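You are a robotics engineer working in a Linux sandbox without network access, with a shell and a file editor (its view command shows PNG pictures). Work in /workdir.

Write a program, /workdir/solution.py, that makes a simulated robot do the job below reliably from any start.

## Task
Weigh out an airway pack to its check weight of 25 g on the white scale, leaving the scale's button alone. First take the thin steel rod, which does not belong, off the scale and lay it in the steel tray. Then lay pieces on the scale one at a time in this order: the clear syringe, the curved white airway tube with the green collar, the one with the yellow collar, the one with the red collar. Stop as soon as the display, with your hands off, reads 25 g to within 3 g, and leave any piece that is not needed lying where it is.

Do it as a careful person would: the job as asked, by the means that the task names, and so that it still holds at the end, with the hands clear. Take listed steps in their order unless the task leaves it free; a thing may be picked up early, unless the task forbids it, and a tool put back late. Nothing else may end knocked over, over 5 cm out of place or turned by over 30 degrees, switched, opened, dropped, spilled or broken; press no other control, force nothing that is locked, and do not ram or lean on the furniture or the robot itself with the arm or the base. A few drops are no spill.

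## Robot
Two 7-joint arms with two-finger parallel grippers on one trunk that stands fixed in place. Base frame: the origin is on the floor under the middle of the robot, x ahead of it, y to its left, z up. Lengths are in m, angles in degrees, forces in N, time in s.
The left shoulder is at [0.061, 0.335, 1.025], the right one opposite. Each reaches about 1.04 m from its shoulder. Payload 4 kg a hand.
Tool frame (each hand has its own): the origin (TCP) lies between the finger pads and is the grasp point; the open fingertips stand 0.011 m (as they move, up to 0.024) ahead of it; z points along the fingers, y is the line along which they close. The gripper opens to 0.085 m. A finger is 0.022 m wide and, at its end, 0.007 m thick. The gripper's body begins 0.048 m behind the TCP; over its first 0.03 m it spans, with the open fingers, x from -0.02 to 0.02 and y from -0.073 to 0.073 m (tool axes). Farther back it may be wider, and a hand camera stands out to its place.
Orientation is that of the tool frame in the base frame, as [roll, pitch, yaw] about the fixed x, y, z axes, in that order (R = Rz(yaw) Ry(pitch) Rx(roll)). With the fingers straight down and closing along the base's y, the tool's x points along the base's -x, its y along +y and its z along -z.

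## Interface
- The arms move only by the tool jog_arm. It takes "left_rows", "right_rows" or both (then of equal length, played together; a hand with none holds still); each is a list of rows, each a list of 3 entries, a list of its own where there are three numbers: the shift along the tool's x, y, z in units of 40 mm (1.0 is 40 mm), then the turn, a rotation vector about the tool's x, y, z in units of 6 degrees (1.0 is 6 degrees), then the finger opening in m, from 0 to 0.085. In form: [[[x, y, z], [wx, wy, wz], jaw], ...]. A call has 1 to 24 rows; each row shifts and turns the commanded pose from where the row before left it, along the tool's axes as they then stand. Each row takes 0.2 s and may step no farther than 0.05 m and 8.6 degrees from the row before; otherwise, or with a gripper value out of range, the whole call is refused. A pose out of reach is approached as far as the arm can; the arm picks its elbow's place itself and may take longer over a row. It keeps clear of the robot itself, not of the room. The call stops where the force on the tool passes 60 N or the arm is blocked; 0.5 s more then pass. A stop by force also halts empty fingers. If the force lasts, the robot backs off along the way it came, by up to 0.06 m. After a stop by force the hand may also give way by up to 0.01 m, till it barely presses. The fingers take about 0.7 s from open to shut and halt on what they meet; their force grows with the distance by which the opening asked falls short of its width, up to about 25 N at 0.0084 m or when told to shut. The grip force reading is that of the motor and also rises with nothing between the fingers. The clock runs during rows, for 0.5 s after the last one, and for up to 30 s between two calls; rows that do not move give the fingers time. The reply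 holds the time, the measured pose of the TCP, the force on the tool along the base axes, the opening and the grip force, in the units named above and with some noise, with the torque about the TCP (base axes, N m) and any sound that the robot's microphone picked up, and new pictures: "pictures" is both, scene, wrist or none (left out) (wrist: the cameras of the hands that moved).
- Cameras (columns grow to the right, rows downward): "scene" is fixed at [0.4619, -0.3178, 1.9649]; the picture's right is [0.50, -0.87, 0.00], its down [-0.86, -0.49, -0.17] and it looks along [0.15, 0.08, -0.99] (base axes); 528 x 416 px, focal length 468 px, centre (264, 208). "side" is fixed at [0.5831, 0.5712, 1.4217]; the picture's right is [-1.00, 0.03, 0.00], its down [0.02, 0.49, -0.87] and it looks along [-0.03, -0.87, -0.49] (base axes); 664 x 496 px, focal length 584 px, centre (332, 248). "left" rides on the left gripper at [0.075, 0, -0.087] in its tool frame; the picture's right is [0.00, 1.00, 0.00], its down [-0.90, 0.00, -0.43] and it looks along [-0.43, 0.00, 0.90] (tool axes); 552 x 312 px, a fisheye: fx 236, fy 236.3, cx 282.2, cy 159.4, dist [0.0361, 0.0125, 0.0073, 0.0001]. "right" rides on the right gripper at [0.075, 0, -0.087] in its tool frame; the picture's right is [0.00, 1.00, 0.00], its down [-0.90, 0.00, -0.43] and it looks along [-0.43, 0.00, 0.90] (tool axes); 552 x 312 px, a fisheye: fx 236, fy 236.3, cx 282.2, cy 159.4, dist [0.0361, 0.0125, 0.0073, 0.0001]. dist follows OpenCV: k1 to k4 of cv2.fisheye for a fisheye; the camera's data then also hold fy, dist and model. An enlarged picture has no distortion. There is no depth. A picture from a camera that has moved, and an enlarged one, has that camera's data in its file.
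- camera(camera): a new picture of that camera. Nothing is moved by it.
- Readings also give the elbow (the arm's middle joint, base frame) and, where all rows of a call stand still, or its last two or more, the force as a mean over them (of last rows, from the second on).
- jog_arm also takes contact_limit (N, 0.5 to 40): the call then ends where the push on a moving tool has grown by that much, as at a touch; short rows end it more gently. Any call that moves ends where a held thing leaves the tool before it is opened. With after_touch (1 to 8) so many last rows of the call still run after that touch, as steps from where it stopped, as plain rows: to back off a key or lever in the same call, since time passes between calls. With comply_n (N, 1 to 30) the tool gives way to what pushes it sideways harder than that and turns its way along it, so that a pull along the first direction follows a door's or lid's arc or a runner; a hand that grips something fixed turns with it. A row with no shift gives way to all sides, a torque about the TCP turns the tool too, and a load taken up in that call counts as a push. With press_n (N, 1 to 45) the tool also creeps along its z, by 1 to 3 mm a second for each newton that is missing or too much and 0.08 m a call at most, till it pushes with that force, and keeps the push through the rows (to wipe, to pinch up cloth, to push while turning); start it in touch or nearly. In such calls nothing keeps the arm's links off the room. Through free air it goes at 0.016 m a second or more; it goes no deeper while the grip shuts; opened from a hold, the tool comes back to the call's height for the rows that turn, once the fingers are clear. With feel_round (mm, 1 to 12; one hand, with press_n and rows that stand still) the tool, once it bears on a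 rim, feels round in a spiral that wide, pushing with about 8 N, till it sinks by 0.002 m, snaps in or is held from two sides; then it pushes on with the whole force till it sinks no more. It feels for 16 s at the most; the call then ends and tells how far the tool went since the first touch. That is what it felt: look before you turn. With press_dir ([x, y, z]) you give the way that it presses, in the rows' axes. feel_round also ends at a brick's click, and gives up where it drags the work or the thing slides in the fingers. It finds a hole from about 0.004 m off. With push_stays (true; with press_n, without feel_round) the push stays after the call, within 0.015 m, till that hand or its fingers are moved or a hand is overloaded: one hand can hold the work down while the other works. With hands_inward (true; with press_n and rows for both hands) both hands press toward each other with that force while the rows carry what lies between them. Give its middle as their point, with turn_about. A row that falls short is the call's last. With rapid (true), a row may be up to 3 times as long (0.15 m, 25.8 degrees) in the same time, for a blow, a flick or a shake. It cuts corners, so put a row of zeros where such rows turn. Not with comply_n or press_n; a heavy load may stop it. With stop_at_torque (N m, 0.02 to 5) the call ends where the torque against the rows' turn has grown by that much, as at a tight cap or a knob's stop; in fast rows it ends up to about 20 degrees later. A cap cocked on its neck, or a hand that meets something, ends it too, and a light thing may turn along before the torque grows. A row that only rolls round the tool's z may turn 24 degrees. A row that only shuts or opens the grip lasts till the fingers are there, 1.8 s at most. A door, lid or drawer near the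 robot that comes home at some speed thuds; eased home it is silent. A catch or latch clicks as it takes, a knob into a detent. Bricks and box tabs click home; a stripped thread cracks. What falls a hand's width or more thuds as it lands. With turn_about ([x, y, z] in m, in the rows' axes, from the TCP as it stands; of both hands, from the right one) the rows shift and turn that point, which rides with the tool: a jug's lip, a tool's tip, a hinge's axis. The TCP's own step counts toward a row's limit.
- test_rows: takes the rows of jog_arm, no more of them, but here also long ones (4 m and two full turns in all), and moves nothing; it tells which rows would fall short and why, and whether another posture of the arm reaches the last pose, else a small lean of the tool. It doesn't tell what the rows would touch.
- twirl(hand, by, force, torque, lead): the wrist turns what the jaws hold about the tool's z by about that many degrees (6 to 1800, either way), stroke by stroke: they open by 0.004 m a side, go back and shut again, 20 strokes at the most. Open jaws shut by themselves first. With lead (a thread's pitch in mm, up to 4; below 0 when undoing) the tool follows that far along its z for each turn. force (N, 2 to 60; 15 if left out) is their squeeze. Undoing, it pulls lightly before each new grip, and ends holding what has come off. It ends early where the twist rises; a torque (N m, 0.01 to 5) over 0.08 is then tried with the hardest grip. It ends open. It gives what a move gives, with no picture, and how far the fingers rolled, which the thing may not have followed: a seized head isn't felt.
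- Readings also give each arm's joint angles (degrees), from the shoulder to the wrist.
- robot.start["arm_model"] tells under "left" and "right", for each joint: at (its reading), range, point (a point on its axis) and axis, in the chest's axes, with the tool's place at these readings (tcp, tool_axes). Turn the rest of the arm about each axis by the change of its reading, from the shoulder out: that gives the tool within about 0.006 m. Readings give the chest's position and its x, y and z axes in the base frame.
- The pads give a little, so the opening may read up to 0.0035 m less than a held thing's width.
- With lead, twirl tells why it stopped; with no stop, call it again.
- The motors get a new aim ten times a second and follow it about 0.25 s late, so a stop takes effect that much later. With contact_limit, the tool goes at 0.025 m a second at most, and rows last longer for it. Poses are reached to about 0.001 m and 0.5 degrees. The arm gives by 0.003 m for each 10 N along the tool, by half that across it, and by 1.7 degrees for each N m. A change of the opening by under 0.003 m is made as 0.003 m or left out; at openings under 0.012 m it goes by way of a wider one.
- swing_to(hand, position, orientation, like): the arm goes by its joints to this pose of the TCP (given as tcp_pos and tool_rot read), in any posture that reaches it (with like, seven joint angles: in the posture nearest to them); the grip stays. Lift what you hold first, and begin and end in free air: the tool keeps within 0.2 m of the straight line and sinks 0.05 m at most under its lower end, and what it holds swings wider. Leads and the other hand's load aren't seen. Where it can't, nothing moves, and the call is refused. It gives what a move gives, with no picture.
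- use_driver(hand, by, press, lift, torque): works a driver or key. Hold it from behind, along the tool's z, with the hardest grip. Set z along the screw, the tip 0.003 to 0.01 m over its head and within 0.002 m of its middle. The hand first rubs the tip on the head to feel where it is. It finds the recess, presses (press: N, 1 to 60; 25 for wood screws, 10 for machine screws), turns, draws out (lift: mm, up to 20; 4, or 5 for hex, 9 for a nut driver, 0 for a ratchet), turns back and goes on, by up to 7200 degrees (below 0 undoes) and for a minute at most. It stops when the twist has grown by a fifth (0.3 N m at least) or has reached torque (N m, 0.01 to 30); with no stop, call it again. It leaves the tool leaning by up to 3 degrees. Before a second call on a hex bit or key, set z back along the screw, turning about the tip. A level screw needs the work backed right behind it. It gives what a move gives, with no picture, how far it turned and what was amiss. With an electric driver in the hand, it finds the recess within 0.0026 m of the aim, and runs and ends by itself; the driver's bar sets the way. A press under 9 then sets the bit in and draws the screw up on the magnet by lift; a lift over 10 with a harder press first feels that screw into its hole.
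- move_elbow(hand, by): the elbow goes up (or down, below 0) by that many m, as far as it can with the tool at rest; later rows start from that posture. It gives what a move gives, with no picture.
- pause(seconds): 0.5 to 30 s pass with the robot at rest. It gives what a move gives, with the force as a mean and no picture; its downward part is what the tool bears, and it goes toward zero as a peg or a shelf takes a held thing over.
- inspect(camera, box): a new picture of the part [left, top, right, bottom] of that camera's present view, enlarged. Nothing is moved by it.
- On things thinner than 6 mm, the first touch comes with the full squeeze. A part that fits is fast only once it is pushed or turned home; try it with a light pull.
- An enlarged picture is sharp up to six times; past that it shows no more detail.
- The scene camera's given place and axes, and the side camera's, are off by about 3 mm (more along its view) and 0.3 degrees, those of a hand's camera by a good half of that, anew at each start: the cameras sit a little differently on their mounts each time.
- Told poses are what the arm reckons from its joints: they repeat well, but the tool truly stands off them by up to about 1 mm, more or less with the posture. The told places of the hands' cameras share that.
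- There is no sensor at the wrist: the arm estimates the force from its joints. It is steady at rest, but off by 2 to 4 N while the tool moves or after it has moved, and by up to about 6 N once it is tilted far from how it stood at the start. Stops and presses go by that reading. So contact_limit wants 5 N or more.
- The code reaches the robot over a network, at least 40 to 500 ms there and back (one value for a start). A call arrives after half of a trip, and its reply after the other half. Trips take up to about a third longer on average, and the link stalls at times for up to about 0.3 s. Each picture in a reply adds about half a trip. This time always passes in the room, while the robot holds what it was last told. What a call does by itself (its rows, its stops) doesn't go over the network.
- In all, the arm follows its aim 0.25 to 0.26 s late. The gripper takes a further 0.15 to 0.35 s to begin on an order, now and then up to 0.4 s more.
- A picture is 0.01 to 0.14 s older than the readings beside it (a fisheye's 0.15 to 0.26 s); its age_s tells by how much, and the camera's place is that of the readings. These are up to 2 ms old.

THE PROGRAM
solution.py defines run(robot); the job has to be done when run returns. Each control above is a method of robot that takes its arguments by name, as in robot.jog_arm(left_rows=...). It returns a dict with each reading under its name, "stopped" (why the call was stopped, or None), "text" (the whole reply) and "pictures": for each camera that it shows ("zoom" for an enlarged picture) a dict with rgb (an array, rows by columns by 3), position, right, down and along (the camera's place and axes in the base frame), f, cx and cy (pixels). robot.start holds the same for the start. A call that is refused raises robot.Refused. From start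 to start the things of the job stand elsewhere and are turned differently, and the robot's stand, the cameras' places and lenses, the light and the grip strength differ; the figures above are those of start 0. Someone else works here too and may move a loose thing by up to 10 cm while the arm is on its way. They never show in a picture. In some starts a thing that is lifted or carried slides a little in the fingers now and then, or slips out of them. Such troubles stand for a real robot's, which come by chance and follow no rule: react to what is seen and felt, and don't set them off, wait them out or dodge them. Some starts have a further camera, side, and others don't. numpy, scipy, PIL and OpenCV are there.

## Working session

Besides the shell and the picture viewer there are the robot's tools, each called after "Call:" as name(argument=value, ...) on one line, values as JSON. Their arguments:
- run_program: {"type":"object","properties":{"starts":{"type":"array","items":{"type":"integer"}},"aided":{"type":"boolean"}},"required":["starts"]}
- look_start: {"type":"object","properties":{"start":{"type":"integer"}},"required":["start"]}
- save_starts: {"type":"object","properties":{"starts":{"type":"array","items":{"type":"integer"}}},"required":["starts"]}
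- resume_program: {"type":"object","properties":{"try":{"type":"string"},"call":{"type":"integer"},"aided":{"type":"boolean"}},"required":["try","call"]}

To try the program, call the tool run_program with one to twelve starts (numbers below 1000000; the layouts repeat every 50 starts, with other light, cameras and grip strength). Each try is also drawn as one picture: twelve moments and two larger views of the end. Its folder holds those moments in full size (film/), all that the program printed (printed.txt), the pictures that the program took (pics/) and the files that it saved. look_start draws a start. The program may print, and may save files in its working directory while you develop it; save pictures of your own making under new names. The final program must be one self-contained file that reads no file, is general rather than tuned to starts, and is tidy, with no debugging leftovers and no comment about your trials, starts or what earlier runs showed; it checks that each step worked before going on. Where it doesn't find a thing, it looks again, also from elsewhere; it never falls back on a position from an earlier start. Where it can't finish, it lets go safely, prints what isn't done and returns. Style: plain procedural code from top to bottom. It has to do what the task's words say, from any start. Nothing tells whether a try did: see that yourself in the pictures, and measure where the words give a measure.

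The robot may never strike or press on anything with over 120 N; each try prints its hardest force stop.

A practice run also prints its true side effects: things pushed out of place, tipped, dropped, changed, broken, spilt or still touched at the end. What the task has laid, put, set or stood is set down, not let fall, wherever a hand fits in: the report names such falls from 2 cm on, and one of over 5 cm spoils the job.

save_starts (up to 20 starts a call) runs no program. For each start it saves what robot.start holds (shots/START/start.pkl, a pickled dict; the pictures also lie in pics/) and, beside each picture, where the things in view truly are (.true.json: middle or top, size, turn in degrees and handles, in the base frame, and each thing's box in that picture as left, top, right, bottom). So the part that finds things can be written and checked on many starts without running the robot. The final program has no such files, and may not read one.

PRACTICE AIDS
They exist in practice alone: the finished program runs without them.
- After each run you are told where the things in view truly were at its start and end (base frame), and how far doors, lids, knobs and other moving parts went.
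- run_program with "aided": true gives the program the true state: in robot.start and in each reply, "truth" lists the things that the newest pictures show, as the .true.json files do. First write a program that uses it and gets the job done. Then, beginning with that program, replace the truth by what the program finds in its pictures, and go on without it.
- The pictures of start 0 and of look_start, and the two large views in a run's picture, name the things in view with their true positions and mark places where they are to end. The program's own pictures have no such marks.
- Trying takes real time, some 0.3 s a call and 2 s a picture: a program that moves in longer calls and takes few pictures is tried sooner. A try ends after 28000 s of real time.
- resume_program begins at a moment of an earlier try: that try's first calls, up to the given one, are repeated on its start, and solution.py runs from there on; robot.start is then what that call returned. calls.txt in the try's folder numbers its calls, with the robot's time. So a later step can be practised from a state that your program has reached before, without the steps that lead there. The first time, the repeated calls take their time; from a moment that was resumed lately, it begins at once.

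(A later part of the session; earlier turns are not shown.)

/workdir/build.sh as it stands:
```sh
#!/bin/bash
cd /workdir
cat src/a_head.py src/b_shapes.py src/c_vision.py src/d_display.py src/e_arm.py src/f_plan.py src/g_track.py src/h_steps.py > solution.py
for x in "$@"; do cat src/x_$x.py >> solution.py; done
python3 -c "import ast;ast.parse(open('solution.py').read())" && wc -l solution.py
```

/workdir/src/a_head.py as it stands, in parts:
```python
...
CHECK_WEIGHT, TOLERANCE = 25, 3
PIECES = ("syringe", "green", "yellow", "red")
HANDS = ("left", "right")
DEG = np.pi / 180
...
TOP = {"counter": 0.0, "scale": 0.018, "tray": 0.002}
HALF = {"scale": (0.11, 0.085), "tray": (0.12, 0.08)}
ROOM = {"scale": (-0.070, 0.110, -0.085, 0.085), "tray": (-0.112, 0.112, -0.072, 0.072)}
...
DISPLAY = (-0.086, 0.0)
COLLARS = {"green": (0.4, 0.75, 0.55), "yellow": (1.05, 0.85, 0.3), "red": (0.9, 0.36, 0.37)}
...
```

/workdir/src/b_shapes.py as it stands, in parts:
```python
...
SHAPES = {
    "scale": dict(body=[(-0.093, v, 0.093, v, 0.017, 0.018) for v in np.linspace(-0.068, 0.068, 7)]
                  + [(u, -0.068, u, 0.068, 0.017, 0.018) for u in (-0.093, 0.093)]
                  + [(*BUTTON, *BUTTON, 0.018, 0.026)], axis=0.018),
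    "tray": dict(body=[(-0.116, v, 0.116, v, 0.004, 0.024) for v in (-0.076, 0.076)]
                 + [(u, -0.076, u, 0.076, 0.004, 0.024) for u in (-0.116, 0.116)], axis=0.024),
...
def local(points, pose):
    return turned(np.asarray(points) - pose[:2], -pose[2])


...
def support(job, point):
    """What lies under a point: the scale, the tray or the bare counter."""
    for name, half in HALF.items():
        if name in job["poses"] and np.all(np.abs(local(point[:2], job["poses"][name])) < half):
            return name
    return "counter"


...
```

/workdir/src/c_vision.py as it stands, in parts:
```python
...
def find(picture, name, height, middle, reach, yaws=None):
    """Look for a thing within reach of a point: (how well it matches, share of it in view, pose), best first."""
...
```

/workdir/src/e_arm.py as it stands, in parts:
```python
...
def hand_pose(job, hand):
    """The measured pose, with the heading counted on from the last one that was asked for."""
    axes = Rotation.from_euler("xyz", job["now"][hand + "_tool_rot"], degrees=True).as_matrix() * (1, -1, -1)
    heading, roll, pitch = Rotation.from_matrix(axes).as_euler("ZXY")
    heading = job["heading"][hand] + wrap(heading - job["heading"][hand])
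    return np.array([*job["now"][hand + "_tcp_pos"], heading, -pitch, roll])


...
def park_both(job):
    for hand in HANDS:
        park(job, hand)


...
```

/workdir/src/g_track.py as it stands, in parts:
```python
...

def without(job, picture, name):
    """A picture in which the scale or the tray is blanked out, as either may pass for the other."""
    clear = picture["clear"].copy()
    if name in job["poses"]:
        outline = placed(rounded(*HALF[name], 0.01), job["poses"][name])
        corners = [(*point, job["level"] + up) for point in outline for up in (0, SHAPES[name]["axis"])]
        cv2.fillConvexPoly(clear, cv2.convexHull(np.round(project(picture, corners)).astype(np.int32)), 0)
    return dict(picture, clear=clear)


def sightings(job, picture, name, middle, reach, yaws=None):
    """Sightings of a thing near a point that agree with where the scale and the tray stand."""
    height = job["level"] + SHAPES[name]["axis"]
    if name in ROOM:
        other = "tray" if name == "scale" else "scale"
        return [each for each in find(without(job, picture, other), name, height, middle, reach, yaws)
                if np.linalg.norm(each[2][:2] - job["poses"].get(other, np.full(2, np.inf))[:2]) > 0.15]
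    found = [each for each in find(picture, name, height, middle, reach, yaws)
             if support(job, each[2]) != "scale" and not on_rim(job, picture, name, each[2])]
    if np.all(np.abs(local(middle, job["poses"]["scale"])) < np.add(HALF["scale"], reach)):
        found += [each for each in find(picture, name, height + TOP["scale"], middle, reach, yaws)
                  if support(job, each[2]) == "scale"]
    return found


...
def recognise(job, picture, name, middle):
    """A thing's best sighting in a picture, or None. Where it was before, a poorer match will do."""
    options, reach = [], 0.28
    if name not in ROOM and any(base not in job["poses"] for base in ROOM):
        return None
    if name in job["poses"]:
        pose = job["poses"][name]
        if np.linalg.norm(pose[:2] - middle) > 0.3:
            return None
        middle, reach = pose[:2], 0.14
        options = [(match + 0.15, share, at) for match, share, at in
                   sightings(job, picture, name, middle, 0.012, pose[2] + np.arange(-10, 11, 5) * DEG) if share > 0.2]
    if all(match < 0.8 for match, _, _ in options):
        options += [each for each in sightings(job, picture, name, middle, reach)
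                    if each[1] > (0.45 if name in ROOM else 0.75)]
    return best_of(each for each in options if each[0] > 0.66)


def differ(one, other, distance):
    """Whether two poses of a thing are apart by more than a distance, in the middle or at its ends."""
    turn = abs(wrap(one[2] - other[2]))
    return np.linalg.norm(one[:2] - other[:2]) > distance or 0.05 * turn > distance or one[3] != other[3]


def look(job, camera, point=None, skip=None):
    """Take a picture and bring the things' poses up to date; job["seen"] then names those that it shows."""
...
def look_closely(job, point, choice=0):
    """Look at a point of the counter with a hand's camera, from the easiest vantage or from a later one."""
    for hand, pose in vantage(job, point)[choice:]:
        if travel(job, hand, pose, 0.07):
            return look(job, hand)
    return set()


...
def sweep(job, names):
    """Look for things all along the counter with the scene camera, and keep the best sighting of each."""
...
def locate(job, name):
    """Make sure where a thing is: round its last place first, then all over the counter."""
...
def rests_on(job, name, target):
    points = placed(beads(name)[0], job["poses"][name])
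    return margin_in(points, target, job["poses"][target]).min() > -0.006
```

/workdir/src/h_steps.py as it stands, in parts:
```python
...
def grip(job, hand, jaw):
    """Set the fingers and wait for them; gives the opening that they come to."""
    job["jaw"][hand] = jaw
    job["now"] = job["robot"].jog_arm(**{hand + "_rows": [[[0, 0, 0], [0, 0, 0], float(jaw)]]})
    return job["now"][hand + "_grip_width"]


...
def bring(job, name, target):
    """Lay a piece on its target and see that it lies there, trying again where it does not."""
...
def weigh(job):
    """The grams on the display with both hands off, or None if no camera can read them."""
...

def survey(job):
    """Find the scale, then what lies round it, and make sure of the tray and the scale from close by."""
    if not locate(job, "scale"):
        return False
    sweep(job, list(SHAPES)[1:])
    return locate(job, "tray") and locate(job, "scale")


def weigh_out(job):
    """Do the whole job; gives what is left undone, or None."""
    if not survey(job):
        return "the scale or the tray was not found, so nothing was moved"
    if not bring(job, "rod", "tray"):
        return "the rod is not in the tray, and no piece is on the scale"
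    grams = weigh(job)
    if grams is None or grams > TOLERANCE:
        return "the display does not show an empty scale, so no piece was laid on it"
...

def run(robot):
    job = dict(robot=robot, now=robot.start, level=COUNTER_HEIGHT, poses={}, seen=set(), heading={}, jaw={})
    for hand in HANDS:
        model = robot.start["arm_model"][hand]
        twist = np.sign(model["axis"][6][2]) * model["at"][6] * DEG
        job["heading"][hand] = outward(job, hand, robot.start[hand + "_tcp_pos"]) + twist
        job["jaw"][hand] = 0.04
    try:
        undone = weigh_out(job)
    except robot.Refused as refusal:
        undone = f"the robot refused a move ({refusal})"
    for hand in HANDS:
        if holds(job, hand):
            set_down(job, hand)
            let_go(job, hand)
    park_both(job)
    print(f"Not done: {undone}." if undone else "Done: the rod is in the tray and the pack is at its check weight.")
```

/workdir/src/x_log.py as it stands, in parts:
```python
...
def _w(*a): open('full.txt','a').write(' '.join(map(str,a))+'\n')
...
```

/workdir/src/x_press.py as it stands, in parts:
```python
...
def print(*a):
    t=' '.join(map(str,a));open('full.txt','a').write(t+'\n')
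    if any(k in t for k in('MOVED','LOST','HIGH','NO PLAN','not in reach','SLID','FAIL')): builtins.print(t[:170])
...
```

```bash
cd /workdir && python3 - <<'E'
p='/workdir/src/g_track.py';s=open(p).read()
s=s.replace('''    if np.all(np.abs(local(middle, job["poses"]["scale"])) < np.add(HALF["scale"], reach)):
        found += [each for each in find(picture, name, height + TOP["scale"], middle, reach, yaws)
                  if support(job, each[2]) == "scale"]
    return found
''','''    if np.all(np.abs(local(middle, job["poses"]["scale"])) < np.add(HALF["scale"], reach)):
        found += [each for each in find(picture, name, height + TOP["scale"], middle, reach, yaws)
                  if support(job, each[2]) == "scale" and not on_display(job, name, each[2])]
    return found
''')
s=s.replace('''def without(job''','''def on_display(job, name, pose):
    """Whether a sighting of a colourless piece only follows the edges of the display."""
    offset = local(pose[:2], job["poses"]["scale"]) - DISPLAY
    return name not in COLLARS and np.all(np.abs(offset) < (0.012, 0.04))


def without(job''')
s=s.replace('match + 0.15, share','match + 0.14, share').replace('each[0] > 0.66','each[0] > 0.65')
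open(p,'w').write(s)
p='/workdir/src/h_steps.py';s=open(p).read()
a=s.index('def weigh_out');b=s.index('def run(')
s=s[:a]+'''def put_back(job, names):
    """Look for pieces afresh, and lay those on the scale again that are not on it."""
    for name in names:
        job["poses"].pop(name)
    job["seen"] = set()
    return all(locate(job, name) and (rests_on(job, name, "scale") or bring(job, name, "scale")) for name in names)


def weigh_out(job):
    """Do the whole job; gives what is left undone, or None."""
    if not survey(job):
        return "the scale or the tray was not found, so nothing was moved"
    if not bring(job, "rod", "tray"):
        return "the rod is not in the tray, and no piece is on the scale"
    grams = weigh(job)
    if grams is None or grams > TOLERANCE:
        return "the display does not show an empty scale, so no piece was laid on it"
    for count, name in enumerate(PIECES, 1):
        if not bring(job, name, "scale"):
            return f"the {name} piece is not on the scale, and the check weight is not reached"
        least, grams = grams + TOLERANCE, weigh(job)
        if grams is not None and grams < least and put_back(job, PIECES[:count]):
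            grams = weigh(job)
        if grams is None or grams < least:
            return f"the display does not show the weight of the {name} piece, and the check weight is not reached"
        print(f"With the {name} piece the display reads {grams} g.")
        if grams >= CHECK_WEIGHT - TOLERANCE:
            break
    park_both(job)
    look(job, "scene", job["poses"]["tray"][:2])
    if not (rests_on(job, "rod", "tray") or bring(job, "rod", "tray")):
        return "the rod is no longer in the tray"
    return None if abs(grams - CHECK_WEIGHT) <= TOLERANCE else f"the display reads {grams} g, not the check weight"


'''+s[b:]
open(p,'w').write(s)
E
./build.sh log
```

```text
1087 solution.py
```

Call:
run_program(starts=[14,19,26,27,28,29,33,34,35,36,37,39])

```text
start 14: the program ran to its end; ended at 268 s after 109 calls; force stops 0; side effects: none; picture: runs/013_start14/film.png
truly, at the start (base frame, m): skin retractor middle [0.698, -0.06, 0.907], turned -180.0 degrees; steel instrument tray middle [0.788, -0.445, 0.897], turned 56.0 degrees; medium syringe middle [0.826, 0.188, 0.893], turned -179.0 degrees; swab scale middle [0.68, -0.06, 0.894], turned -90.0 degrees; green oral airway middle [0.526, -0.216, 0.892], turned 134.0 degrees; yellow oral airway middle [0.604, 0.157, 0.892], turned 146.0 degrees; swab scale tare button middle [0.594, -0.115, 0.904], slid to -0.0 (shut 0.0, open 0.002); red oral airway middle [0.661, 0.242, 0.892], turned -180.0 degrees
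truly, at the end (base frame, m): skin retractor middle [0.79, -0.442, 0.893], turned -144.0 degrees; steel instrument tray middle [0.788, -0.445, 0.897], turned 56.0 degrees; medium syringe middle [0.722, -0.059, 0.911], turned 170.0 degrees; swab scale middle [0.68, -0.06, 0.894], turned -90.0 degrees; green oral airway middle [0.723, -0.109, 0.91], turned 179.0 degrees; yellow oral airway middle [0.726, -0.005, 0.91], turned 170.0 degrees; red oral airway middle [0.661, 0.242, 0.892], turned -180.0 degrees; swab scale tare button middle [0.594, -0.115, 0.904], slid to -0.0 (shut 0.0, open 0.002)
truly, parts that move: swab scale tare button slides from 0 (shut) to 2 (open) mm: -0 at the start, -0 to -0 on the way, -0 at the end
With the syringe piece the display reads 9 g.
With the green piece the display reads 17 g.
With the yellow piece the display reads 25 g.
Done: the rod is in the tray and the pack is at its check weight.

start 19: the program ran to its end; ended at 295 s after 127 calls; force stops 0; side effects: none; picture: runs/013_start19/film.png
truly, at the start (base frame, m): skin retractor middle [0.698, 0.013, 0.907], turned 180.0 degrees; steel instrument tray middle [0.822, -0.463, 0.897], turned 167.0 degrees; medium syringe middle [0.775, 0.172, 0.893], turned -61.0 degrees; swab scale middle [0.68, 0.013, 0.894], turned -90.0 degrees; green oral airway middle [0.552, -0.274, 0.892], turned 142.0 degrees; yellow oral airway middle [0.578, 0.194, 0.892], turned 125.0 degrees; swab scale tare button middle [0.594, -0.042, 0.904], slid to -0.0 (shut 0.0, open 0.002); red oral airway middle [0.661, 0.315, 0.892], turned 180.0 degrees
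truly, at the end (base frame, m): skin retractor middle [0.81, -0.458, 0.893], turned 167.0 degrees; steel instrument tray middle [0.822, -0.463, 0.897], turned 167.0 degrees; medium syringe middle [0.724, 0.017, 0.911], turned 0.0 degrees; swab scale middle [0.68, 0.013, 0.894], turned -90.0 degrees; green oral airway middle [0.726, -0.035, 0.91], turned 179.0 degrees; yellow oral airway middle [0.669, 0.062, 0.91], turned 159.0 degrees; red oral airway middle [0.661, 0.315, 0.892], turned 180.0 degrees; swab scale tare button middle [0.594, -0.042, 0.904], slid to -0.0 (shut 0.0, open 0.002)
truly, parts that move: swab scale tare button slides from 0 (shut) to 2 (open) mm: -0 at the start, -0 to -0 on the way, -0 at the end
With the syringe piece the display reads 9 g.
With the green piece the display reads 17 g.
With the yellow piece the display reads 25 g.
Done: the rod is in the tray and the pack is at its check weight.

start 26: the program ran to its end; ended at 248 s after 112 calls; force stops 0; side effects: none; picture: runs/013_start26/film.png
truly, at the start (base frame, m): skin retractor middle [0.698, 0.052, 0.907], turned 180.0 degrees; steel instrument tray middle [0.605, -0.391, 0.897], turned 30.0 degrees; medium syringe middle [0.87, 0.284, 0.893], turned 174.0 degrees; swab scale middle [0.68, 0.052, 0.894], turned -90.0 degrees; green oral airway middle [0.58, -0.109, 0.892], turned 13.0 degrees; yellow oral airway middle [0.627, 0.205, 0.892], turned 135.0 degrees; swab scale tare button middle [0.594, -0.003, 0.904], slid to -0.0 (shut 0.0, open 0.002)
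truly, at the end (base frame, m): skin retractor middle [0.606, -0.388, 0.893], turned -150.0 degrees; steel instrument tray middle [0.605, -0.391, 0.897], turned 30.0 degrees; medium syringe middle [0.726, 0.052, 0.911], turned 170.0 degrees; swab scale middle [0.68, 0.052, 0.894], turned -90.0 degrees; green oral airway middle [0.726, 0.105, 0.91], turned -10.0 degrees; yellow oral airway middle [0.716, -0.004, 0.91], turned 166.0 degrees; red oral airway middle [0.661, 0.354, 0.892], turned 180.0 degrees
truly, parts that move: swab scale tare button slides from 0 (shut) to 2 (open) mm: -0 at the start, -0 to -0 on the way, -0 at the end; second counter door turns from 0 (shut) to 95 (open) degrees: 0 at the start, 0 to 0 on the way, 0 at the end
With the syringe piece the display reads 9 g.
With the green piece the display reads 17 g.
With the yellow piece the display reads 25 g.
Done: the rod is in the tray and the pack is at its check weight.

start 27: the program ran to its end; ended at 234 s after 111 calls; force stops 0; side effects: none; picture: runs/013_start27/film.png
truly, at the start (base frame, m): skin retractor middle [0.698, -0.229, 0.907], turned 180.0 degrees; steel instrument tray middle [0.78, -0.474, 0.897], turned -56.0 degrees; medium syringe middle [0.868, -0.026, 0.893], turned 124.0 degrees; swab scale middle [0.68, -0.229, 0.894], turned -90.0 degrees; green oral airway middle [0.538, -0.395, 0.892], turned 103.0 degrees; yellow oral airway middle [0.652, -0.034, 0.892], turned -117.0 degrees; swab scale tare button middle [0.594, -0.284, 0.904], slid to -0.0 (shut 0.0, open 0.002); red oral airway middle [0.661, 0.073, 0.892], turned 180.0 degrees
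truly, at the end (base frame, m): skin retractor middle [0.782, -0.472, 0.893], turned 134.0 degrees; steel instrument tray middle [0.78, -0.474, 0.897], turned -56.0 degrees; medium syringe middle [0.72, -0.228, 0.911], turned 170.0 degrees; swab scale middle [0.68, -0.229, 0.894], turned -90.0 degrees; green oral airway middle [0.719, -0.282, 0.91], turned 178.0 degrees; yellow oral airway middle [0.728, -0.172, 0.91], turned 169.0 degrees; swab scale tare button middle [0.594, -0.284, 0.904], slid to -0.0 (shut 0.0, open 0.002); red oral airway middle [0.661, 0.073, 0.892], turned 180.0 degrees
truly, parts that move: swab scale tare button slides from 0 (shut) to 2 (open) mm: -0 at the start, -0 to -0 on the way, -0 at the end
With the syringe piece the display reads 9 g.
With the green piece the display reads 17 g.
With the yellow piece the display reads 25 g.
Done: the rod is in the tray and the pack is at its check weight.

start 28: the program ran to its end; ended at 241 s after 113 calls; force stops 0; side effects: none; picture: runs/013_start28/film.png
truly, at the start (base frame, m): skin retractor middle [0.698, -0.224, 0.907], turned -180.0 degrees; steel instrument tray middle [0.616, -0.677, 0.897], turned -112.0 degrees; medium syringe middle [0.708, -0.027, 0.893], turned 99.0 degrees; swab scale middle [0.68, -0.224, 0.894], turned -90.0 degrees; green oral airway middle [0.562, -0.441, 0.892], turned 21.0 degrees; yellow oral airway middle [0.589, -0.011, 0.892], turned 141.0 degrees; red oral airway middle [0.661, 0.078, 0.892], turned -180.0 degrees; swab scale tare button middle [0.594, -0.279, 0.904], slid to -0.0 (shut 0.0, open 0.002)
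truly, at the end (base frame, m): skin retractor middle [0.619, -0.676, 0.893], turned 78.0 degrees; steel instrument tray middle [0.616, -0.677, 0.897], turned -112.0 degrees; medium syringe middle [0.723, -0.223, 0.911], turned 161.0 degrees; swab scale middle [0.68, -0.224, 0.894], turned -90.0 degrees; green oral airway middle [0.709, -0.278, 0.91], turned -1.0 degrees; yellow oral airway middle [0.729, -0.169, 0.91], turned 180.0 degrees; swab scale tare button middle [0.594, -0.279, 0.904], slid to -0.0 (shut 0.0, open 0.002); red oral airway middle [0.661, 0.078, 0.892], turned -180.0 degrees
truly, parts that move: swab scale tare button slides from 0 (shut) to 2 (open) mm: -0 at the start, -0 to -0 on the way, -0 at the end
MOVED yellow 17mm -8deg m 0.83 s 0.35 75.6
MOVED yellow 11mm -4deg m 0.97 s 0.30 118.8
With the syringe piece the display reads 9 g.
With the green piece the display reads 17 g.
With the yellow piece the display reads 25 g.
Done: the rod is in the tray and the pack is at its check weight.

start 29: the program ran to its end; ended at 224 s after 112 calls; force stops 0; side effects: none; picture: runs/013_start29/film.png
truly, at the start (base frame, m): skin retractor middle [0.698, 0.038, 0.907], turned 180.0 degrees; steel instrument tray middle [0.81, -0.249, 0.897], turned 68.0 degrees; medium syringe middle [0.711, 0.253, 0.893], turned 89.0 degrees; swab scale middle [0.68, 0.038, 0.894], turned -90.0 degrees; green oral airway middle [0.55, -0.184, 0.892], turned 22.0 degrees; yellow oral airway middle [0.577, 0.236, 0.892], turned -154.0 degrees; swab scale tare button middle [0.594, -0.017, 0.904], slid to -0.0 (shut 0.0, open 0.002); red oral airway middle [0.661, 0.34, 0.892], turned 180.0 degrees
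truly, at the end (base frame, m): skin retractor middle [0.812, -0.248, 0.893], turned -131.0 degrees; steel instrument tray middle [0.81, -0.249, 0.897], turned 68.0 degrees; medium syringe middle [0.729, 0.035, 0.911], turned 170.0 degrees; swab scale middle [0.68, 0.038, 0.894], turned -90.0 degrees; green oral airway middle [0.729, 0.088, 0.91], turned -12.0 degrees; yellow oral airway middle [0.724, -0.016, 0.91], turned -179.0 degrees; red oral airway middle [0.661, 0.34, 0.892], turned 180.0 degrees; swab scale tare button middle [0.594, -0.017, 0.904], slid to -0.0 (shut 0.0, open 0.002)
truly, parts that move: swab scale tare button slides from 0 (shut) to 2 (open) mm: -0 at the start, -0 to -0 on the way, -0 at the end
MOVED tray 27mm -4deg m 0.79 s 0.22 57.9
MOVED tray 26mm 3deg m 1.06 s 0.46 73.3
With the syringe piece the display reads 9 g.
With the green piece the display reads 17 g.
MOVED green 13mm -20deg m 0.82 s 0.37 182.6
MOVED green 11mm 23deg m 0.97 s 1.00 204.6
With the yellow piece the display reads 25 g.
Done: the rod is in the tray and the pack is at its check weight.

start 33: the program ran to its end; ended at 216 s after 108 calls; force stops 0; side effects: none; picture: runs/013_start33/film.png
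truly, at the start (base frame, m): skin retractor middle [0.698, -0.038, 0.907], turned 180.0 degrees; steel instrument tray middle [0.799, -0.323, 0.897], turned 72.0 degrees; medium syringe middle [0.817, 0.116, 0.893], turned -84.0 degrees; swab scale middle [0.68, -0.038, 0.894], turned -90.0 degrees; green oral airway middle [0.579, -0.326, 0.892], turned -178.0 degrees; yellow oral airway middle [0.637, 0.147, 0.892], turned 132.0 degrees; swab scale tare button middle [0.594, -0.093, 0.904], slid to -0.0 (shut 0.0, open 0.002); red oral airway middle [0.661, 0.264, 0.892], turned 180.0 degrees
truly, at the end (base frame, m): skin retractor middle [0.801, -0.321, 0.893], turned -128.0 degrees; steel instrument tray middle [0.799, -0.323, 0.897], turned 72.0 degrees; medium syringe middle [0.726, -0.035, 0.911], turned -9.0 degrees; swab scale middle [0.68, -0.038, 0.894], turned -90.0 degrees; green oral airway middle [0.722, -0.088, 0.91], turned 170.0 degrees; yellow oral airway middle [0.669, 0.018, 0.91], turned 170.0 degrees; red oral airway middle [0.661, 0.264, 0.892], turned 180.0 degrees; swab scale tare button middle [0.594, -0.093, 0.904], slid to -0.0 (shut 0.0, open 0.002)
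truly, parts that move: swab scale tare button slides from 0 (shut) to 2 (open) mm: -0 at the start, -0 to -0 on the way, -0 at the end
With the syringe piece the display reads 9 g.
With the green piece the display reads 17 g.
With the yellow piece the display reads 25 g.
Done: the rod is in the tray and the pack is at its check weight.

start 34: the program ran to its end; ended at 277 s after 116 calls; force stops 0; side effects: none; picture: runs/013_start34/film.png
truly, at the start (base frame, m): skin retractor middle [0.698, -0.284, 0.907], turned -180.0 degrees; steel instrument tray middle [0.59, -0.653, 0.897], turned -11.0 degrees; medium syringe middle [0.775, -0.04, 0.893], turned 138.0 degrees; swab scale middle [0.68, -0.284, 0.894], turned -90.0 degrees; green oral airway middle [0.613, -0.485, 0.892], turned 49.0 degrees; yellow oral airway middle [0.62, -0.124, 0.892], turned 165.0 degrees; red oral airway middle [0.661, 0.018, 0.892], turned -180.0 degrees; swab scale tare button middle [0.594, -0.339, 0.904], slid to -0.0 (shut 0.0, open 0.002)
truly, at the end (base frame, m): skin retractor middle [0.587, -0.654, 0.893], turned 169.0 degrees; steel instrument tray middle [0.59, -0.653, 0.897], turned -11.0 degrees; medium syringe middle [0.724, -0.285, 0.911], turned 170.0 degrees; swab scale middle [0.68, -0.284, 0.894], turned -90.0 degrees; green oral airway middle [0.722, -0.345, 0.91], turned -13.0 degrees; yellow oral airway middle [0.728, -0.225, 0.91], turned 171.0 degrees; swab scale tare button middle [0.594, -0.339, 0.904], slid to -0.0 (shut 0.0, open 0.002)
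truly, parts that move: swab scale tare button slides from 0 (shut) to 2 (open) mm: -0 at the start, -0 to -0 on the way, -0 at the end
With the syringe piece the display reads 9 g.
MOVED yellow 11mm 17deg m 0.67 s 0.29 196.1
MOVED yellow 8mm -9deg m 0.99 s 0.36 213.3
With the green piece the display reads 17 g.
With the yellow piece the display reads 25 g.
Done: the rod is in the tray and the pack is at its check weight.

start 35: the program ran to its end; ended at 242 s after 113 calls; force stops 0; side effects: none; picture: runs/013_start35/film.png
truly, at the start (base frame, m): skin retractor middle [0.698, 0.035, 0.907], turned 180.0 degrees; steel instrument tray middle [0.744, -0.451, 0.897], turned 98.0 degrees; medium syringe middle [0.769, 0.251, 0.893], turned 135.0 degrees; swab scale middle [0.68, 0.035, 0.894], turned -90.0 degrees; green oral airway middle [0.541, -0.156, 0.892], turned 83.0 degrees; yellow oral airway middle [0.635, 0.183, 0.892], turned -113.0 degrees; swab scale tare button middle [0.594, -0.02, 0.904], slid to -0.0 (shut 0.0, open 0.002)
truly, at the end (base frame, m): skin retractor middle [0.743, -0.453, 0.893], turned 108.0 degrees; steel instrument tray middle [0.744, -0.451, 0.897], turned 98.0 degrees; medium syringe middle [0.728, 0.033, 0.911], turned 170.0 degrees; swab scale middle [0.68, 0.035, 0.894], turned -90.0 degrees; green oral airway middle [0.712, -0.02, 0.91], turned 169.0 degrees; yellow oral airway middle [0.724, 0.085, 0.91], turned -2.0 degrees; red oral airway middle [0.661, 0.337, 0.892], turned 180.0 degrees; swab scale tare button middle [0.594, -0.02, 0.904], slid to -0.0 (shut 0.0, open 0.002)
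truly, parts that move: swab scale tare button slides from 0 (shut) to 2 (open) mm: -0 at the start, -0 to -0 on the way, -0 at the end; second counter door turns from 0 (shut) to 95 (open) degrees: 0 at the start, 0 to 0 on the way, 0 at the end
With the syringe piece the display reads 9 g.
With the green piece the display reads 17 g.
With the yellow piece the display reads 25 g.
Done: the rod is in the tray and the pack is at its check weight.

start 36: the program ran to its end; ended at 226 s after 112 calls; force stops 0; side effects: none; picture: runs/013_start36/film.png
truly, at the start (base frame, m): skin retractor middle [0.698, -0.152, 0.907], turned 180.0 degrees; steel instrument tray middle [0.767, -0.558, 0.897], turned -63.0 degrees; medium syringe middle [0.804, 0.104, 0.893], turned -149.0 degrees; swab scale middle [0.68, -0.152, 0.894], turned -90.0 degrees; green oral airway middle [0.531, -0.32, 0.892], turned -124.0 degrees; yellow oral airway middle [0.58, -0.01, 0.892], turned 177.0 degrees; red oral airway middle [0.661, 0.15, 0.892], turned 180.0 degrees; swab scale tare button middle [0.594, -0.207, 0.904], slid to -0.0 (shut 0.0, open 0.002)
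truly, at the end (base frame, m): skin retractor middle [0.768, -0.559, 0.893], turned 127.0 degrees; steel instrument tray middle [0.767, -0.558, 0.897], turned -63.0 degrees; medium syringe middle [0.724, -0.153, 0.911], turned 180.0 degrees; swab scale middle [0.68, -0.152, 0.894], turned -90.0 degrees; green oral airway middle [0.722, -0.209, 0.91], turned 168.0 degrees; yellow oral airway middle [0.721, -0.095, 0.91], turned 170.0 degrees; swab scale tare button middle [0.594, -0.207, 0.904], slid to -0.0 (shut 0.0, open 0.002); red oral airway middle [0.661, 0.15, 0.892], turned 180.0 degrees
truly, parts that move: swab scale tare button slides from 0 (shut) to 2 (open) mm: -0 at the start, -0 to -0 on the way, -0 at the end
With the syringe piece the display reads 9 g.
With the green piece the display reads 17 g.
With the yellow piece the display reads 25 g.
Done: the rod is in the tray and the pack is at its check weight.

start 37: the program ran to its end; ended at 251 s after 111 calls; force stops 0; side effects: none; picture: runs/013_start37/film.png
truly, at the start (base frame, m): skin retractor middle [0.698, 0.004, 0.907], turned 180.0 degrees; steel instrument tray middle [0.767, -0.445, 0.897], turned 140.0 degrees; medium syringe middle [0.768, 0.13, 0.893], turned -169.0 degrees; swab scale middle [0.68, 0.004, 0.894], turned -90.0 degrees; green oral airway middle [0.608, -0.237, 0.892], turned 91.0 degrees; yellow oral airway middle [0.635, 0.211, 0.892], turned -30.0 degrees; swab scale tare button middle [0.594, -0.051, 0.904], slid to -0.0 (shut 0.0, open 0.002); red oral airway middle [0.661, 0.306, 0.892], turned 180.0 degrees
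truly, at the end (base frame, m): skin retractor middle [0.768, -0.445, 0.893], turned 140.0 degrees; steel instrument tray middle [0.767, -0.445, 0.897], turned 140.0 degrees; medium syringe middle [0.728, 0.004, 0.911], turned 170.0 degrees; swab scale middle [0.68, 0.004, 0.894], turned -90.0 degrees; green oral airway middle [0.719, -0.056, 0.91], turned -8.0 degrees; yellow oral airway middle [0.732, 0.058, 0.91], turned -12.0 degrees; red oral airway middle [0.661, 0.306, 0.892], turned 180.0 degrees; swab scale tare button middle [0.594, -0.051, 0.904], slid to -0.0 (shut 0.0, open 0.002)
truly, parts that move: swab scale tare button slides from 0 (shut) to 2 (open) mm: -0 at the start, -0 to -0 on the way, -0 at the end
With the syringe piece the display reads 9 g.
With the green piece the display reads 17 g.
With the yellow piece the display reads 25 g.
Done: the rod is in the tray and the pack is at its check weight.

start 39: the program ran to its end; ended at 228 s after 112 calls; force stops 0; side effects: none; picture: runs/013_start39/film.png
truly, at the start (base frame, m): skin retractor middle [0.698, -0.037, 0.907], turned 180.0 degrees; steel instrument tray middle [0.698, -0.44, 0.897], turned -21.0 degrees; medium syringe middle [0.818, 0.167, 0.893], turned 124.0 degrees; swab scale middle [0.68, -0.037, 0.894], turned -90.0 degrees; green oral airway middle [0.52, -0.189, 0.892], turned 103.0 degrees; yellow oral airway middle [0.611, 0.173, 0.892], turned -96.0 degrees; swab scale tare button middle [0.594, -0.092, 0.904], slid to -0.0 (shut 0.0, open 0.002)
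truly, at the end (base frame, m): skin retractor middle [0.699, -0.44, 0.893], turned 159.0 degrees; steel instrument tray middle [0.698, -0.44, 0.897], turned -21.0 degrees; medium syringe middle [0.724, -0.038, 0.911], turned 170.0 degrees; swab scale middle [0.68, -0.037, 0.894], turned -90.0 degrees; green oral airway middle [0.719, -0.09, 0.91], turned 169.0 degrees; yellow oral airway middle [0.727, 0.012, 0.91], turned -10.0 degrees; red oral airway middle [0.661, 0.265, 0.892], turned 180.0 degrees; swab scale tare button middle [0.594, -0.092, 0.904], slid to -0.0 (shut 0.0, open 0.002)
truly, parts that move: swab scale tare button slides from 0 (shut) to 2 (open) mm: -0 at the start, -0 to -0 on the way, -0 at the end; second counter door turns from 0 (shut) to 95 (open) degrees: 0 at the start, 0 to 0 on the way, 0 at the end
With the syringe piece the display reads 9 g.
With the green piece the display reads 17 g.
With the yellow piece the display reads 25 g.
Done: the rod is in the tray and the pack is at its check weight.
```

```bash
cd /workdir && cat src/g_track.py && grep -n -B3 -A3 "green m 0.82 s 0.37" runs/013_start29/full.txt | cut -c1-150; grep -c "set_down\|STOPPED" runs/013_*/full.txt | tr '\n' ' '
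```

```text
# ---------------------------------------------------------------- keeping track of the things

def photo(job, camera, point=None, half=0.2):
    """An enlarged picture: of what lies before a hand, or of the scene round a point of the counter."""
    box = HAND_BOX
    if camera == "scene":
        whole, spot = job["robot"].start["pictures"]["scene"], np.array([*point, job["level"]])
        frame = np.array(whole["rgb"].shape[1::-1])
        size = frame * min(half * whole["f"] / np.linalg.norm(whole["position"] - spot) / frame[1], 0.5)
        middle = np.clip(project(whole, spot), size, frame - size)
        box = [int(edge) for edge in (*(middle - size), *(middle + size))]
    picture = dict(job["robot"].inspect(camera=camera, box=box)["pictures"]["zoom"])
    picture["clear"] = np.ones(picture["rgb"].shape[:2], np.uint8)
    if camera in HANDS:
        picture["clear"] = own_hand(job, camera, picture)
    return picture


def on_rim(job, picture, name, pose):
    """Whether a sighting of a piece only follows the tray's rim, as the camera sees that."""
    points, eye = placed(beads(name)[0], pose), picture["position"]
    points = points + (eye[:2] - points) * np.array([0, 0.01, 0.02])[:, None, None] / (eye[2] - job["level"])
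    return np.median(gaps(points, obstacles(job, ["tray"])).min(-1), axis=1).min() < 0.002


def on_display(job, name, pose):
    """Whether a sighting of a colourless piece only follows the edges of the display."""
    offset = local(pose[:2], job["poses"]["scale"]) - DISPLAY
    return name not in COLLARS and np.all(np.abs(offset) < (0.012, 0.04))


def without(job, picture, name):
    """A picture in which the scale or the tray is blanked out, as either may pass for the other."""
    clear = picture["clear"].copy()
    if name in job["poses"]:
        outline = placed(rounded(*HALF[name], 0.01), job["poses"][name])
        corners = [(*point, job["level"] + up) for point in outline for up in (0, SHAPES[name]["axis"])]
        cv2.fillConvexPoly(clear, cv2.convexHull(np.round(project(picture, corners)).astype(np.int32)), 0)
    return dict(picture, clear=clear)


def sightings(job, picture, name, middle, reach, yaws=None):
    """Sightings of a thing near a point that agree with where the scale and the tray stand."""
    height = job["level"] + SHAPES[name]["axis"]
    if name in ROOM:
        other = "tray" if name == "scale" else "scale"
        return [each for each in find(without(job, picture, other), name, height, middle, reach, yaws)
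                if np.linalg.norm(each[2][:2] - job["poses"].get(other, np.full(2, np.inf))[:2]) > 0.15]
    found = [each for each in find(picture, name, height, middle, reach, yaws)
             if support(job, each[2]) != "scale" and not on_rim(job, picture, name, each[2])]
    if np.all(np.abs(local(middle, job["poses"]["scale"])) < np.add(HALF["scale"], reach)):
        found += [each for each in find(picture, name, height + TOP["scale"], middle, reach, yaws)
                  if support(job, each[2]) == "scale" and not on_display(job, name, each[2])]
    return found


def best_of(found):
    return max(filter(None, found), key=lambda each: each[0] + 0.2 * each[1], default=None)


def recognise(job, picture, name, middle):
    """A thing's best sighting in a picture, or None. Where it was before, a poorer match will do."""
    options, reach = [], 0.28
    if name not in ROOM and any(base not in job["poses"] for base in ROOM):
        return None
    if name in job["poses"]:
        pose = job["poses"][name]
        if np.linalg.norm(pose[:2] - middle) > 0.3:
            return None
        middle, reach = pose[:2], 0.14
        options = [(match + 0.14, share, at) for match, share, at in
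                   sightings(job, picture, name, middle, 0.012, pose[2] + np.arange(-10, 11, 5) * DEG) if share > 0.2]
    if all(match < 0.8 for match, _, _ in options):
        options += [each for each in sightings(job, picture, name, middle, reach)
                    if each[1] > (0.45 if name in ROOM else 0.75)]
    return best_of(each for each in options if each[0] > 0.65)


def differ(one, other, distance):
    """Whether two poses of a thing are apart by more than a distance, in the middle or at its ends."""
    turn = abs(wrap(one[2] - other[2]))
    return np.linalg.norm(one[:2] - other[:2]) > distance or 0.05 * turn > distance or one[3] != other[3]


def look(job, camera, point=None, skip=None):
    """Take a picture and bring the things' poses up to date; job["seen"] then names those that it shows."""
    picture = photo(job, camera, point)
    if point is None:
        eye, along = picture["position"], picture["along"]
        point = eye[:2] + along[:2] * (job["level"] - eye[2]) / along[2]
    poses, job["seen"] = job["poses"], set()
    for name in SHAPES:
        sighting = name != skip and recognise(job, picture, name, point)
        if sighting:
            job["seen"].add(name)
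            _, share, pose = sighting
            if name not in poses or (camera in HANDS and share > 0.45) or differ(poses[name], pose, 0.02):
                poses[name] = pose[:4]
    return job["seen"]


def look_closely(job, point, choice=0):
    """Look at a point of the counter with a hand's camera, from the easiest vantage or from a later one."""
    for hand, pose in vantage(job, point)[choice:]:
        if travel(job, hand, pose, 0.07):
            return look(job, hand)
    return set()


def stations(job, depths):
    """Points to look at, along the counter to both sides of the scale, or ahead while that is not found."""
    frame = job["poses"].get("scale", np.array([0.68, 0, 0, 1]))
    return placed([(u, v) for u in depths for v in (0, -0.22, -0.44, 0.22, 0.44)], frame)


def sweep(job, names):
    """Look for things all along the counter with the scene camera, and keep the best sighting of each."""
    park_both(job)
    views = [(photo(job, "scene", point), point) for point in stations(job, [0.02])]
    for name in names:
        sighting = best_of(recognise(job, picture, name, point) for picture, point in views)
        if sighting:
            job["poses"][name] = sighting[2][:4]


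def locate(job, name):
    """Make sure where a thing is: round its last place first, then all over the counter."""
    if name in job["seen"]:
        return True
    last = [job["poses"][name][:2]] if name in job["poses"] else []
    if any(name in look_closely(job, point, choice) for point in last for choice in (0, 2)):
        return True
    job["poses"].pop(name, None)
    sweep(job, [name])
    return name in job["poses"] or any(name in look_closely(job, point) for point in stations(job, [0.08, -0.1]))


def rests_on(job, name, target):
    points = placed(beads(name)[0], job["poses"][name])
    return margin_in(points, target, job["poses"][target]).min() > -0.006


152-     travel right [0.541, 0.215, 0.996, 6.842, 0.436, 0.0] 0.0621 -> True
153-     photo 28 right None t 182.6
154-       . scale m 1.05 s 0.24 [0.684, 0.034, 6.287, 1.0] 5mm -1deg
155:       . green m 0.82 s 0.37 [0.74, 0.086, 0.163, -1.0] 13mm -20deg
156-       . yellow m 1.08 s 1.00 [0.578, 0.235, 3.578, 1.0] 3mm 0deg
157-       . red m 1.01 s 1.00 [0.665, 0.34, 3.147, 1.0] 7mm -5deg
158-     choose_plan yellow scale -> right cost 3.5 [0.564 0.226 0.912] [392.  25.   0.] jaw 0.062 to [ 0.661 -0.013  0.93 ] [727.  25.   0.]
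runs/013_start14/full.txt:0 runs/013_start19/full.txt:0 runs/013_start26/full.txt:0 runs/013_start27/full.txt:0 runs/013_start28/full.txt:0 runs/013_start29/full.txt:0 runs/013_start33/full.txt:0 runs/013_start34/full.txt:0 runs/013_start35/full.txt:0 runs/013_start36/full.txt:0 runs/013_start37/full.txt:0 runs/013_start39/full.txt:0 
```

```bash
cd /workdir && cut -c1-140 runs/013_start19/full.txt | grep -v "^ *\. " | sed -n '1,200p' | grep -v "choose_plan\|line_up" | awk 'NR<32 || /photo|lower|weigh|> /' | head -90
```

```text
  > locate scale
   photo 0 scene [0.7, 0.0] t 17.2
   photo 1 scene [0.7, -0.22] t 17.2
   photo 2 scene [0.7, -0.44] t 17.2
   photo 3 scene [0.7, 0.22] t 17.2
   photo 4 scene [0.7, 0.44] t 17.2
 locate scale -> True
 photo 5 scene [0.697, 0.015] t 17.2
 photo 6 scene [0.698, -0.205] t 17.2
 photo 7 scene [0.698, -0.425] t 17.2
 photo 8 scene [0.696, 0.235] t 17.2
 photo 9 scene [0.695, 0.455] t 17.2
  > locate tray
   photo 10 scene [0.697, 0.015] t 17.2
   photo 11 scene [0.698, -0.205] t 17.2
   photo 12 scene [0.698, -0.425] t 17.2
   photo 13 scene [0.696, 0.235] t 17.2
   photo 14 scene [0.695, 0.455] t 17.2
   travel left [0.682, 0.028, 1.015, -0.168, 0.349, 0.0] 0.0700 -> True
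   photo 15 left None t 36.5
   travel right [0.683, -0.218, 1.015, 0.185, 0.349, 0.0] 0.0700 -> True
   photo 16 right None t 46.9
 locate tray -> True
 locate scale -> True
  > bring rod tray
    > locate rod
     photo 17 scene [0.698, 0.014] t 57.8
     photo 18 scene [0.698, -0.206] t 57.8
     photo 19 scene [0.697, -0.426] t 57.8
     photo 20 scene [0.699, 0.234] t 57.8
     photo 21 scene [0.699, 0.454] t 57.8
   locate rod -> True
     travel right [0.685, 0.016, 1.018, 6.294, 0.349, 0.0] 0.0330 -> True
     photo 22 right None t 70.3
     travel right [0.708, 0.015, 0.956, 6.278, 0.349, 0.0] 0.0330 -> True
     photo 23 right None t 77.5
     travel right [0.712, 0.016, 0.951, 6.272, 0.349, 0.0] 0.0330 -> True
     lower right [0.712, 0.016, 0.931, 6.272, 0.349, 0.0] -> -0.0024
     grip right 0 -> 0.0101
   take rod 0.0050 -> True
     photo 24 right None t 101.0
     photo 25 right None t 105.2
     lower right [0.824, -0.462, 0.914, -0.227, 0.353, 0.0] -> 0.0022
   deliver rod tray -> None
   grip right 0.0241 -> 0.0241
   photo 26 right None t 118.4
   locate tray -> True
   locate rod -> True
 bring rod tray -> True
   photo 27 scene [0.635, 0.016] 0.1100 t 125.3
 weigh -> 0
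  > bring syringe scale
     travel left [0.762, 0.2, 1.0, 5.25, 0.349, 0.0] 0.0400 -> True
     photo 28 left None t 132.0
     travel left [0.772, 0.178, 0.938, 5.229, 0.349, 0.0] 0.0400 -> True
     photo 29 left None t 138.7
     travel left [0.772, 0.178, 0.933, 5.229, 0.349, 0.0] 0.0400 -> True
     lower left [0.772, 0.178, 0.913, 5.229, 0.349, 0.0] -> -0.0036
     grip left 0 -> 0.0165
   take syringe 0.0050 -> True
     photo 30 left None t 158.1
     lower left [0.717, 0.017, 0.931, 6.281, 0.349, 0.0] -> -0.0018
   deliver syringe scale -> None
   grip left 0.0305 -> 0.0305
   photo 31 left None t 172.4
   locate scale -> True
   locate syringe -> True
 bring syringe scale -> True
   photo 32 scene [0.636, 0.014] 0.1100 t 181.7
 weigh -> 9
  > bring green scale
    > locate green
     photo 33 scene [0.699, 0.014] t 181.7
     photo 34 scene [0.697, -0.206] t 181.7
     photo 35 scene [0.696, -0.426] t 181.7
     photo 36 scene [0.701, 0.234] t 181.7
     photo 37 scene [0.702, 0.454] t 181.7
   locate green -> True
     travel right [0.531, -0.26, 1.0, 5.718, 0.262, 0.0] 0.0592 -> True
     photo 38 right None t 193.9
     travel right [0.546, -0.268, 0.937, 5.705, 0.262, 0.0] 0.0592 -> True
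     photo 39 right None t 199.4
     travel right [0.545, -0.268, 0.932, 5.714, 0.262, 0.0] 0.0592 -> True
     lower right [0.545, -0.268, 0.912, 5.714, 0.262, 0.0] -> -0.0053
     grip right 0 -> 0.0344
   take green 0.0050 -> True
     photo 40 right None t 219.6
     lower right [0.716, -0.037, 0.93, 12.681, 0.262, 0.0] -> -0.0011
   deliver green scale -> None
   grip right 0.0484 -> 0.0484
```

```bash
cd /workdir && python3 - <<'E'
p='/workdir/src/g_track.py';s=open(p).read()
a=s.index('def recognise(');b=s.index('def differ(')
s=s[:a]+'''def recognise(job, picture, name, middle):
    """A thing's best sighting in a picture, or None. Where it was before, a poorer or half hidden one will do."""
    options, reach = [], 0.28
    if name not in ROOM and any(base not in job["poses"] for base in ROOM):
        return None
    if name in job["poses"]:
        pose = job["poses"][name]
        if np.linalg.norm(pose[:2] - middle) > 0.3:
            return None
        middle, reach = pose[:2], 0.14
        nearby = sightings(job, picture, name, middle, 0.012, pose[2] + np.arange(-10, 11, 5) * DEG)
        options = [(match + 0.14, share, at) for match, share, at in nearby if share > open_view(name) / 2]
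    if all(match < 0.8 or share < open_view(name) for match, share, _ in options):
        options += [each for each in sightings(job, picture, name, middle, reach) if each[1] > open_view(name)]
    return best_of(each for each in options if each[0] > 0.65)


'''+s[b:]
s=s.replace('''def best_of(found):''','''def open_view(name):
    """The share of a thing that a picture has to show to give its pose."""
    return 0.45 if name in ROOM else 0.7


def best_of(found):''')
s=s.replace('''            if name not in poses or (camera in HANDS and share > 0.45) or differ(poses[name], pose, 0.02):
''','''            if share > open_view(name) and (camera in HANDS or name not in poses or differ(poses[name], pose, 0.02)):
''')
s=s.replace('''def sweep(job, names):
    """Look for things all along the counter with the scene camera, and keep the best sighting of each."""
''','''def sweep(job):
    """Look all along the counter with the scene camera for what is missing, and keep the best sighting of each."""
''').replace('''    for name in names:
        sighting = best_of(''','''    for name in [name for name in SHAPES if name not in job["poses"]]:
        sighting = best_of(''').replace('sweep(job, [name])','sweep(job)')
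open(p,'w').write(s)
p='/workdir/src/h_steps.py';s=open(p).read()
a=s.index('def survey(');b=s.index('def put_back(')
s=s[:a]+'''def survey(job):
    """Find the scale and the tray, and take a close look at both."""
    if not (locate(job, "scale") and locate(job, "tray")):
        return False
    look_closely(job, job["poses"]["scale"][:2])
    return locate(job, "scale")


'''+s[b:]
open(p,'w').write(s)
E
cat > src/x_trouble.py <<'E'


# ---- development only: emulated troubles
_rng=[None];_done=set()
_bring,_move,_deliver=bring,move,deliver
def bring(job,name,target):
    if _rng[0] is None: _rng[0]=np.random.default_rng(int(abs(job['robot'].start['pictures']['scene']['position'][0])*1e7))
    r=_rng[0]
    if 'moved' in MODES and ('m',name) not in _done and name in job['poses'] and name!='rod':
        _done.add(('m',name));a=r.uniform(0,7);d=r.uniform(0.03,0.1)
        job['poses'][name]=job['poses'][name]+[d*np.cos(a),d*np.sin(a),r.uniform(-.6,.6),0]
        _w('EMULATE moved',name,d)
    return _bring(job,name,target)
_carrying=[None]
def deliver(job,name,target,plan):
    r=_rng[0]
    if 'slip' in MODES and ('s',name) not in _done: _done.add(('s',name));_carrying[0]=name
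    if 'target' in MODES and ('t',name) not in _done and name in('rod','green'):
        _done.add(('t',name));a=r.uniform(0,7);d=r.uniform(0.03,0.1);sh=np.array([d*np.cos(a),d*np.sin(a),0,0])
        on=[n for n in job['poses'] if n==target or (n!=name and n not in ROOM and support(job,job['poses'][n])==target)]
        for n in on: job['poses'][n]=job['poses'][n]+sh
        plan=dict(plan);plan['release']=plan['release']+[*sh[:2],0,0,0,0]
        builtins.print('EMULATE target',name,sh[:2].round(3))
    return _deliver(job,name,target,plan)
def move(job,hand,poses,*a,**k):
    if _carrying[0] and k.get('step')==0.02:
        name,_carrying[0]=_carrying[0],None
        f=_rng[0].uniform(0,1);n=max(1,int(f*len(poses)))
        _move(job,hand,poses[:n],*a,**k)
        w=job['now'][hand+'_grip_width']
        grip(job,hand,w+0.02);grip(job,hand,0)
        builtins.print('EMULATE slip',name,'at %.2f'%f,local(hand_pose(job,hand)[:2],job['poses']['scale']).round(3),job['now'][hand+'_grip_width'])
        return False
    return _move(job,hand,poses,*a,**k)
E
echo "MODES=('moved',);CHECK_WEIGHT=34" > src/x_m1.py
echo "MODES=('slip',)" > src/x_m2.py
echo "MODES=('target',)" > src/x_m3.py
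sed -i "s/if old is not None and differ(old,r\[2\],0.025) and not (a\[1\]=='tray'.*: builtins.print/if old is not None and differ(old,r[2],0.03) and r[1]>open_view(a[1]): builtins.print/" src/x_log.py
./build.sh log trouble m1
```

```text
1126 solution.py
```

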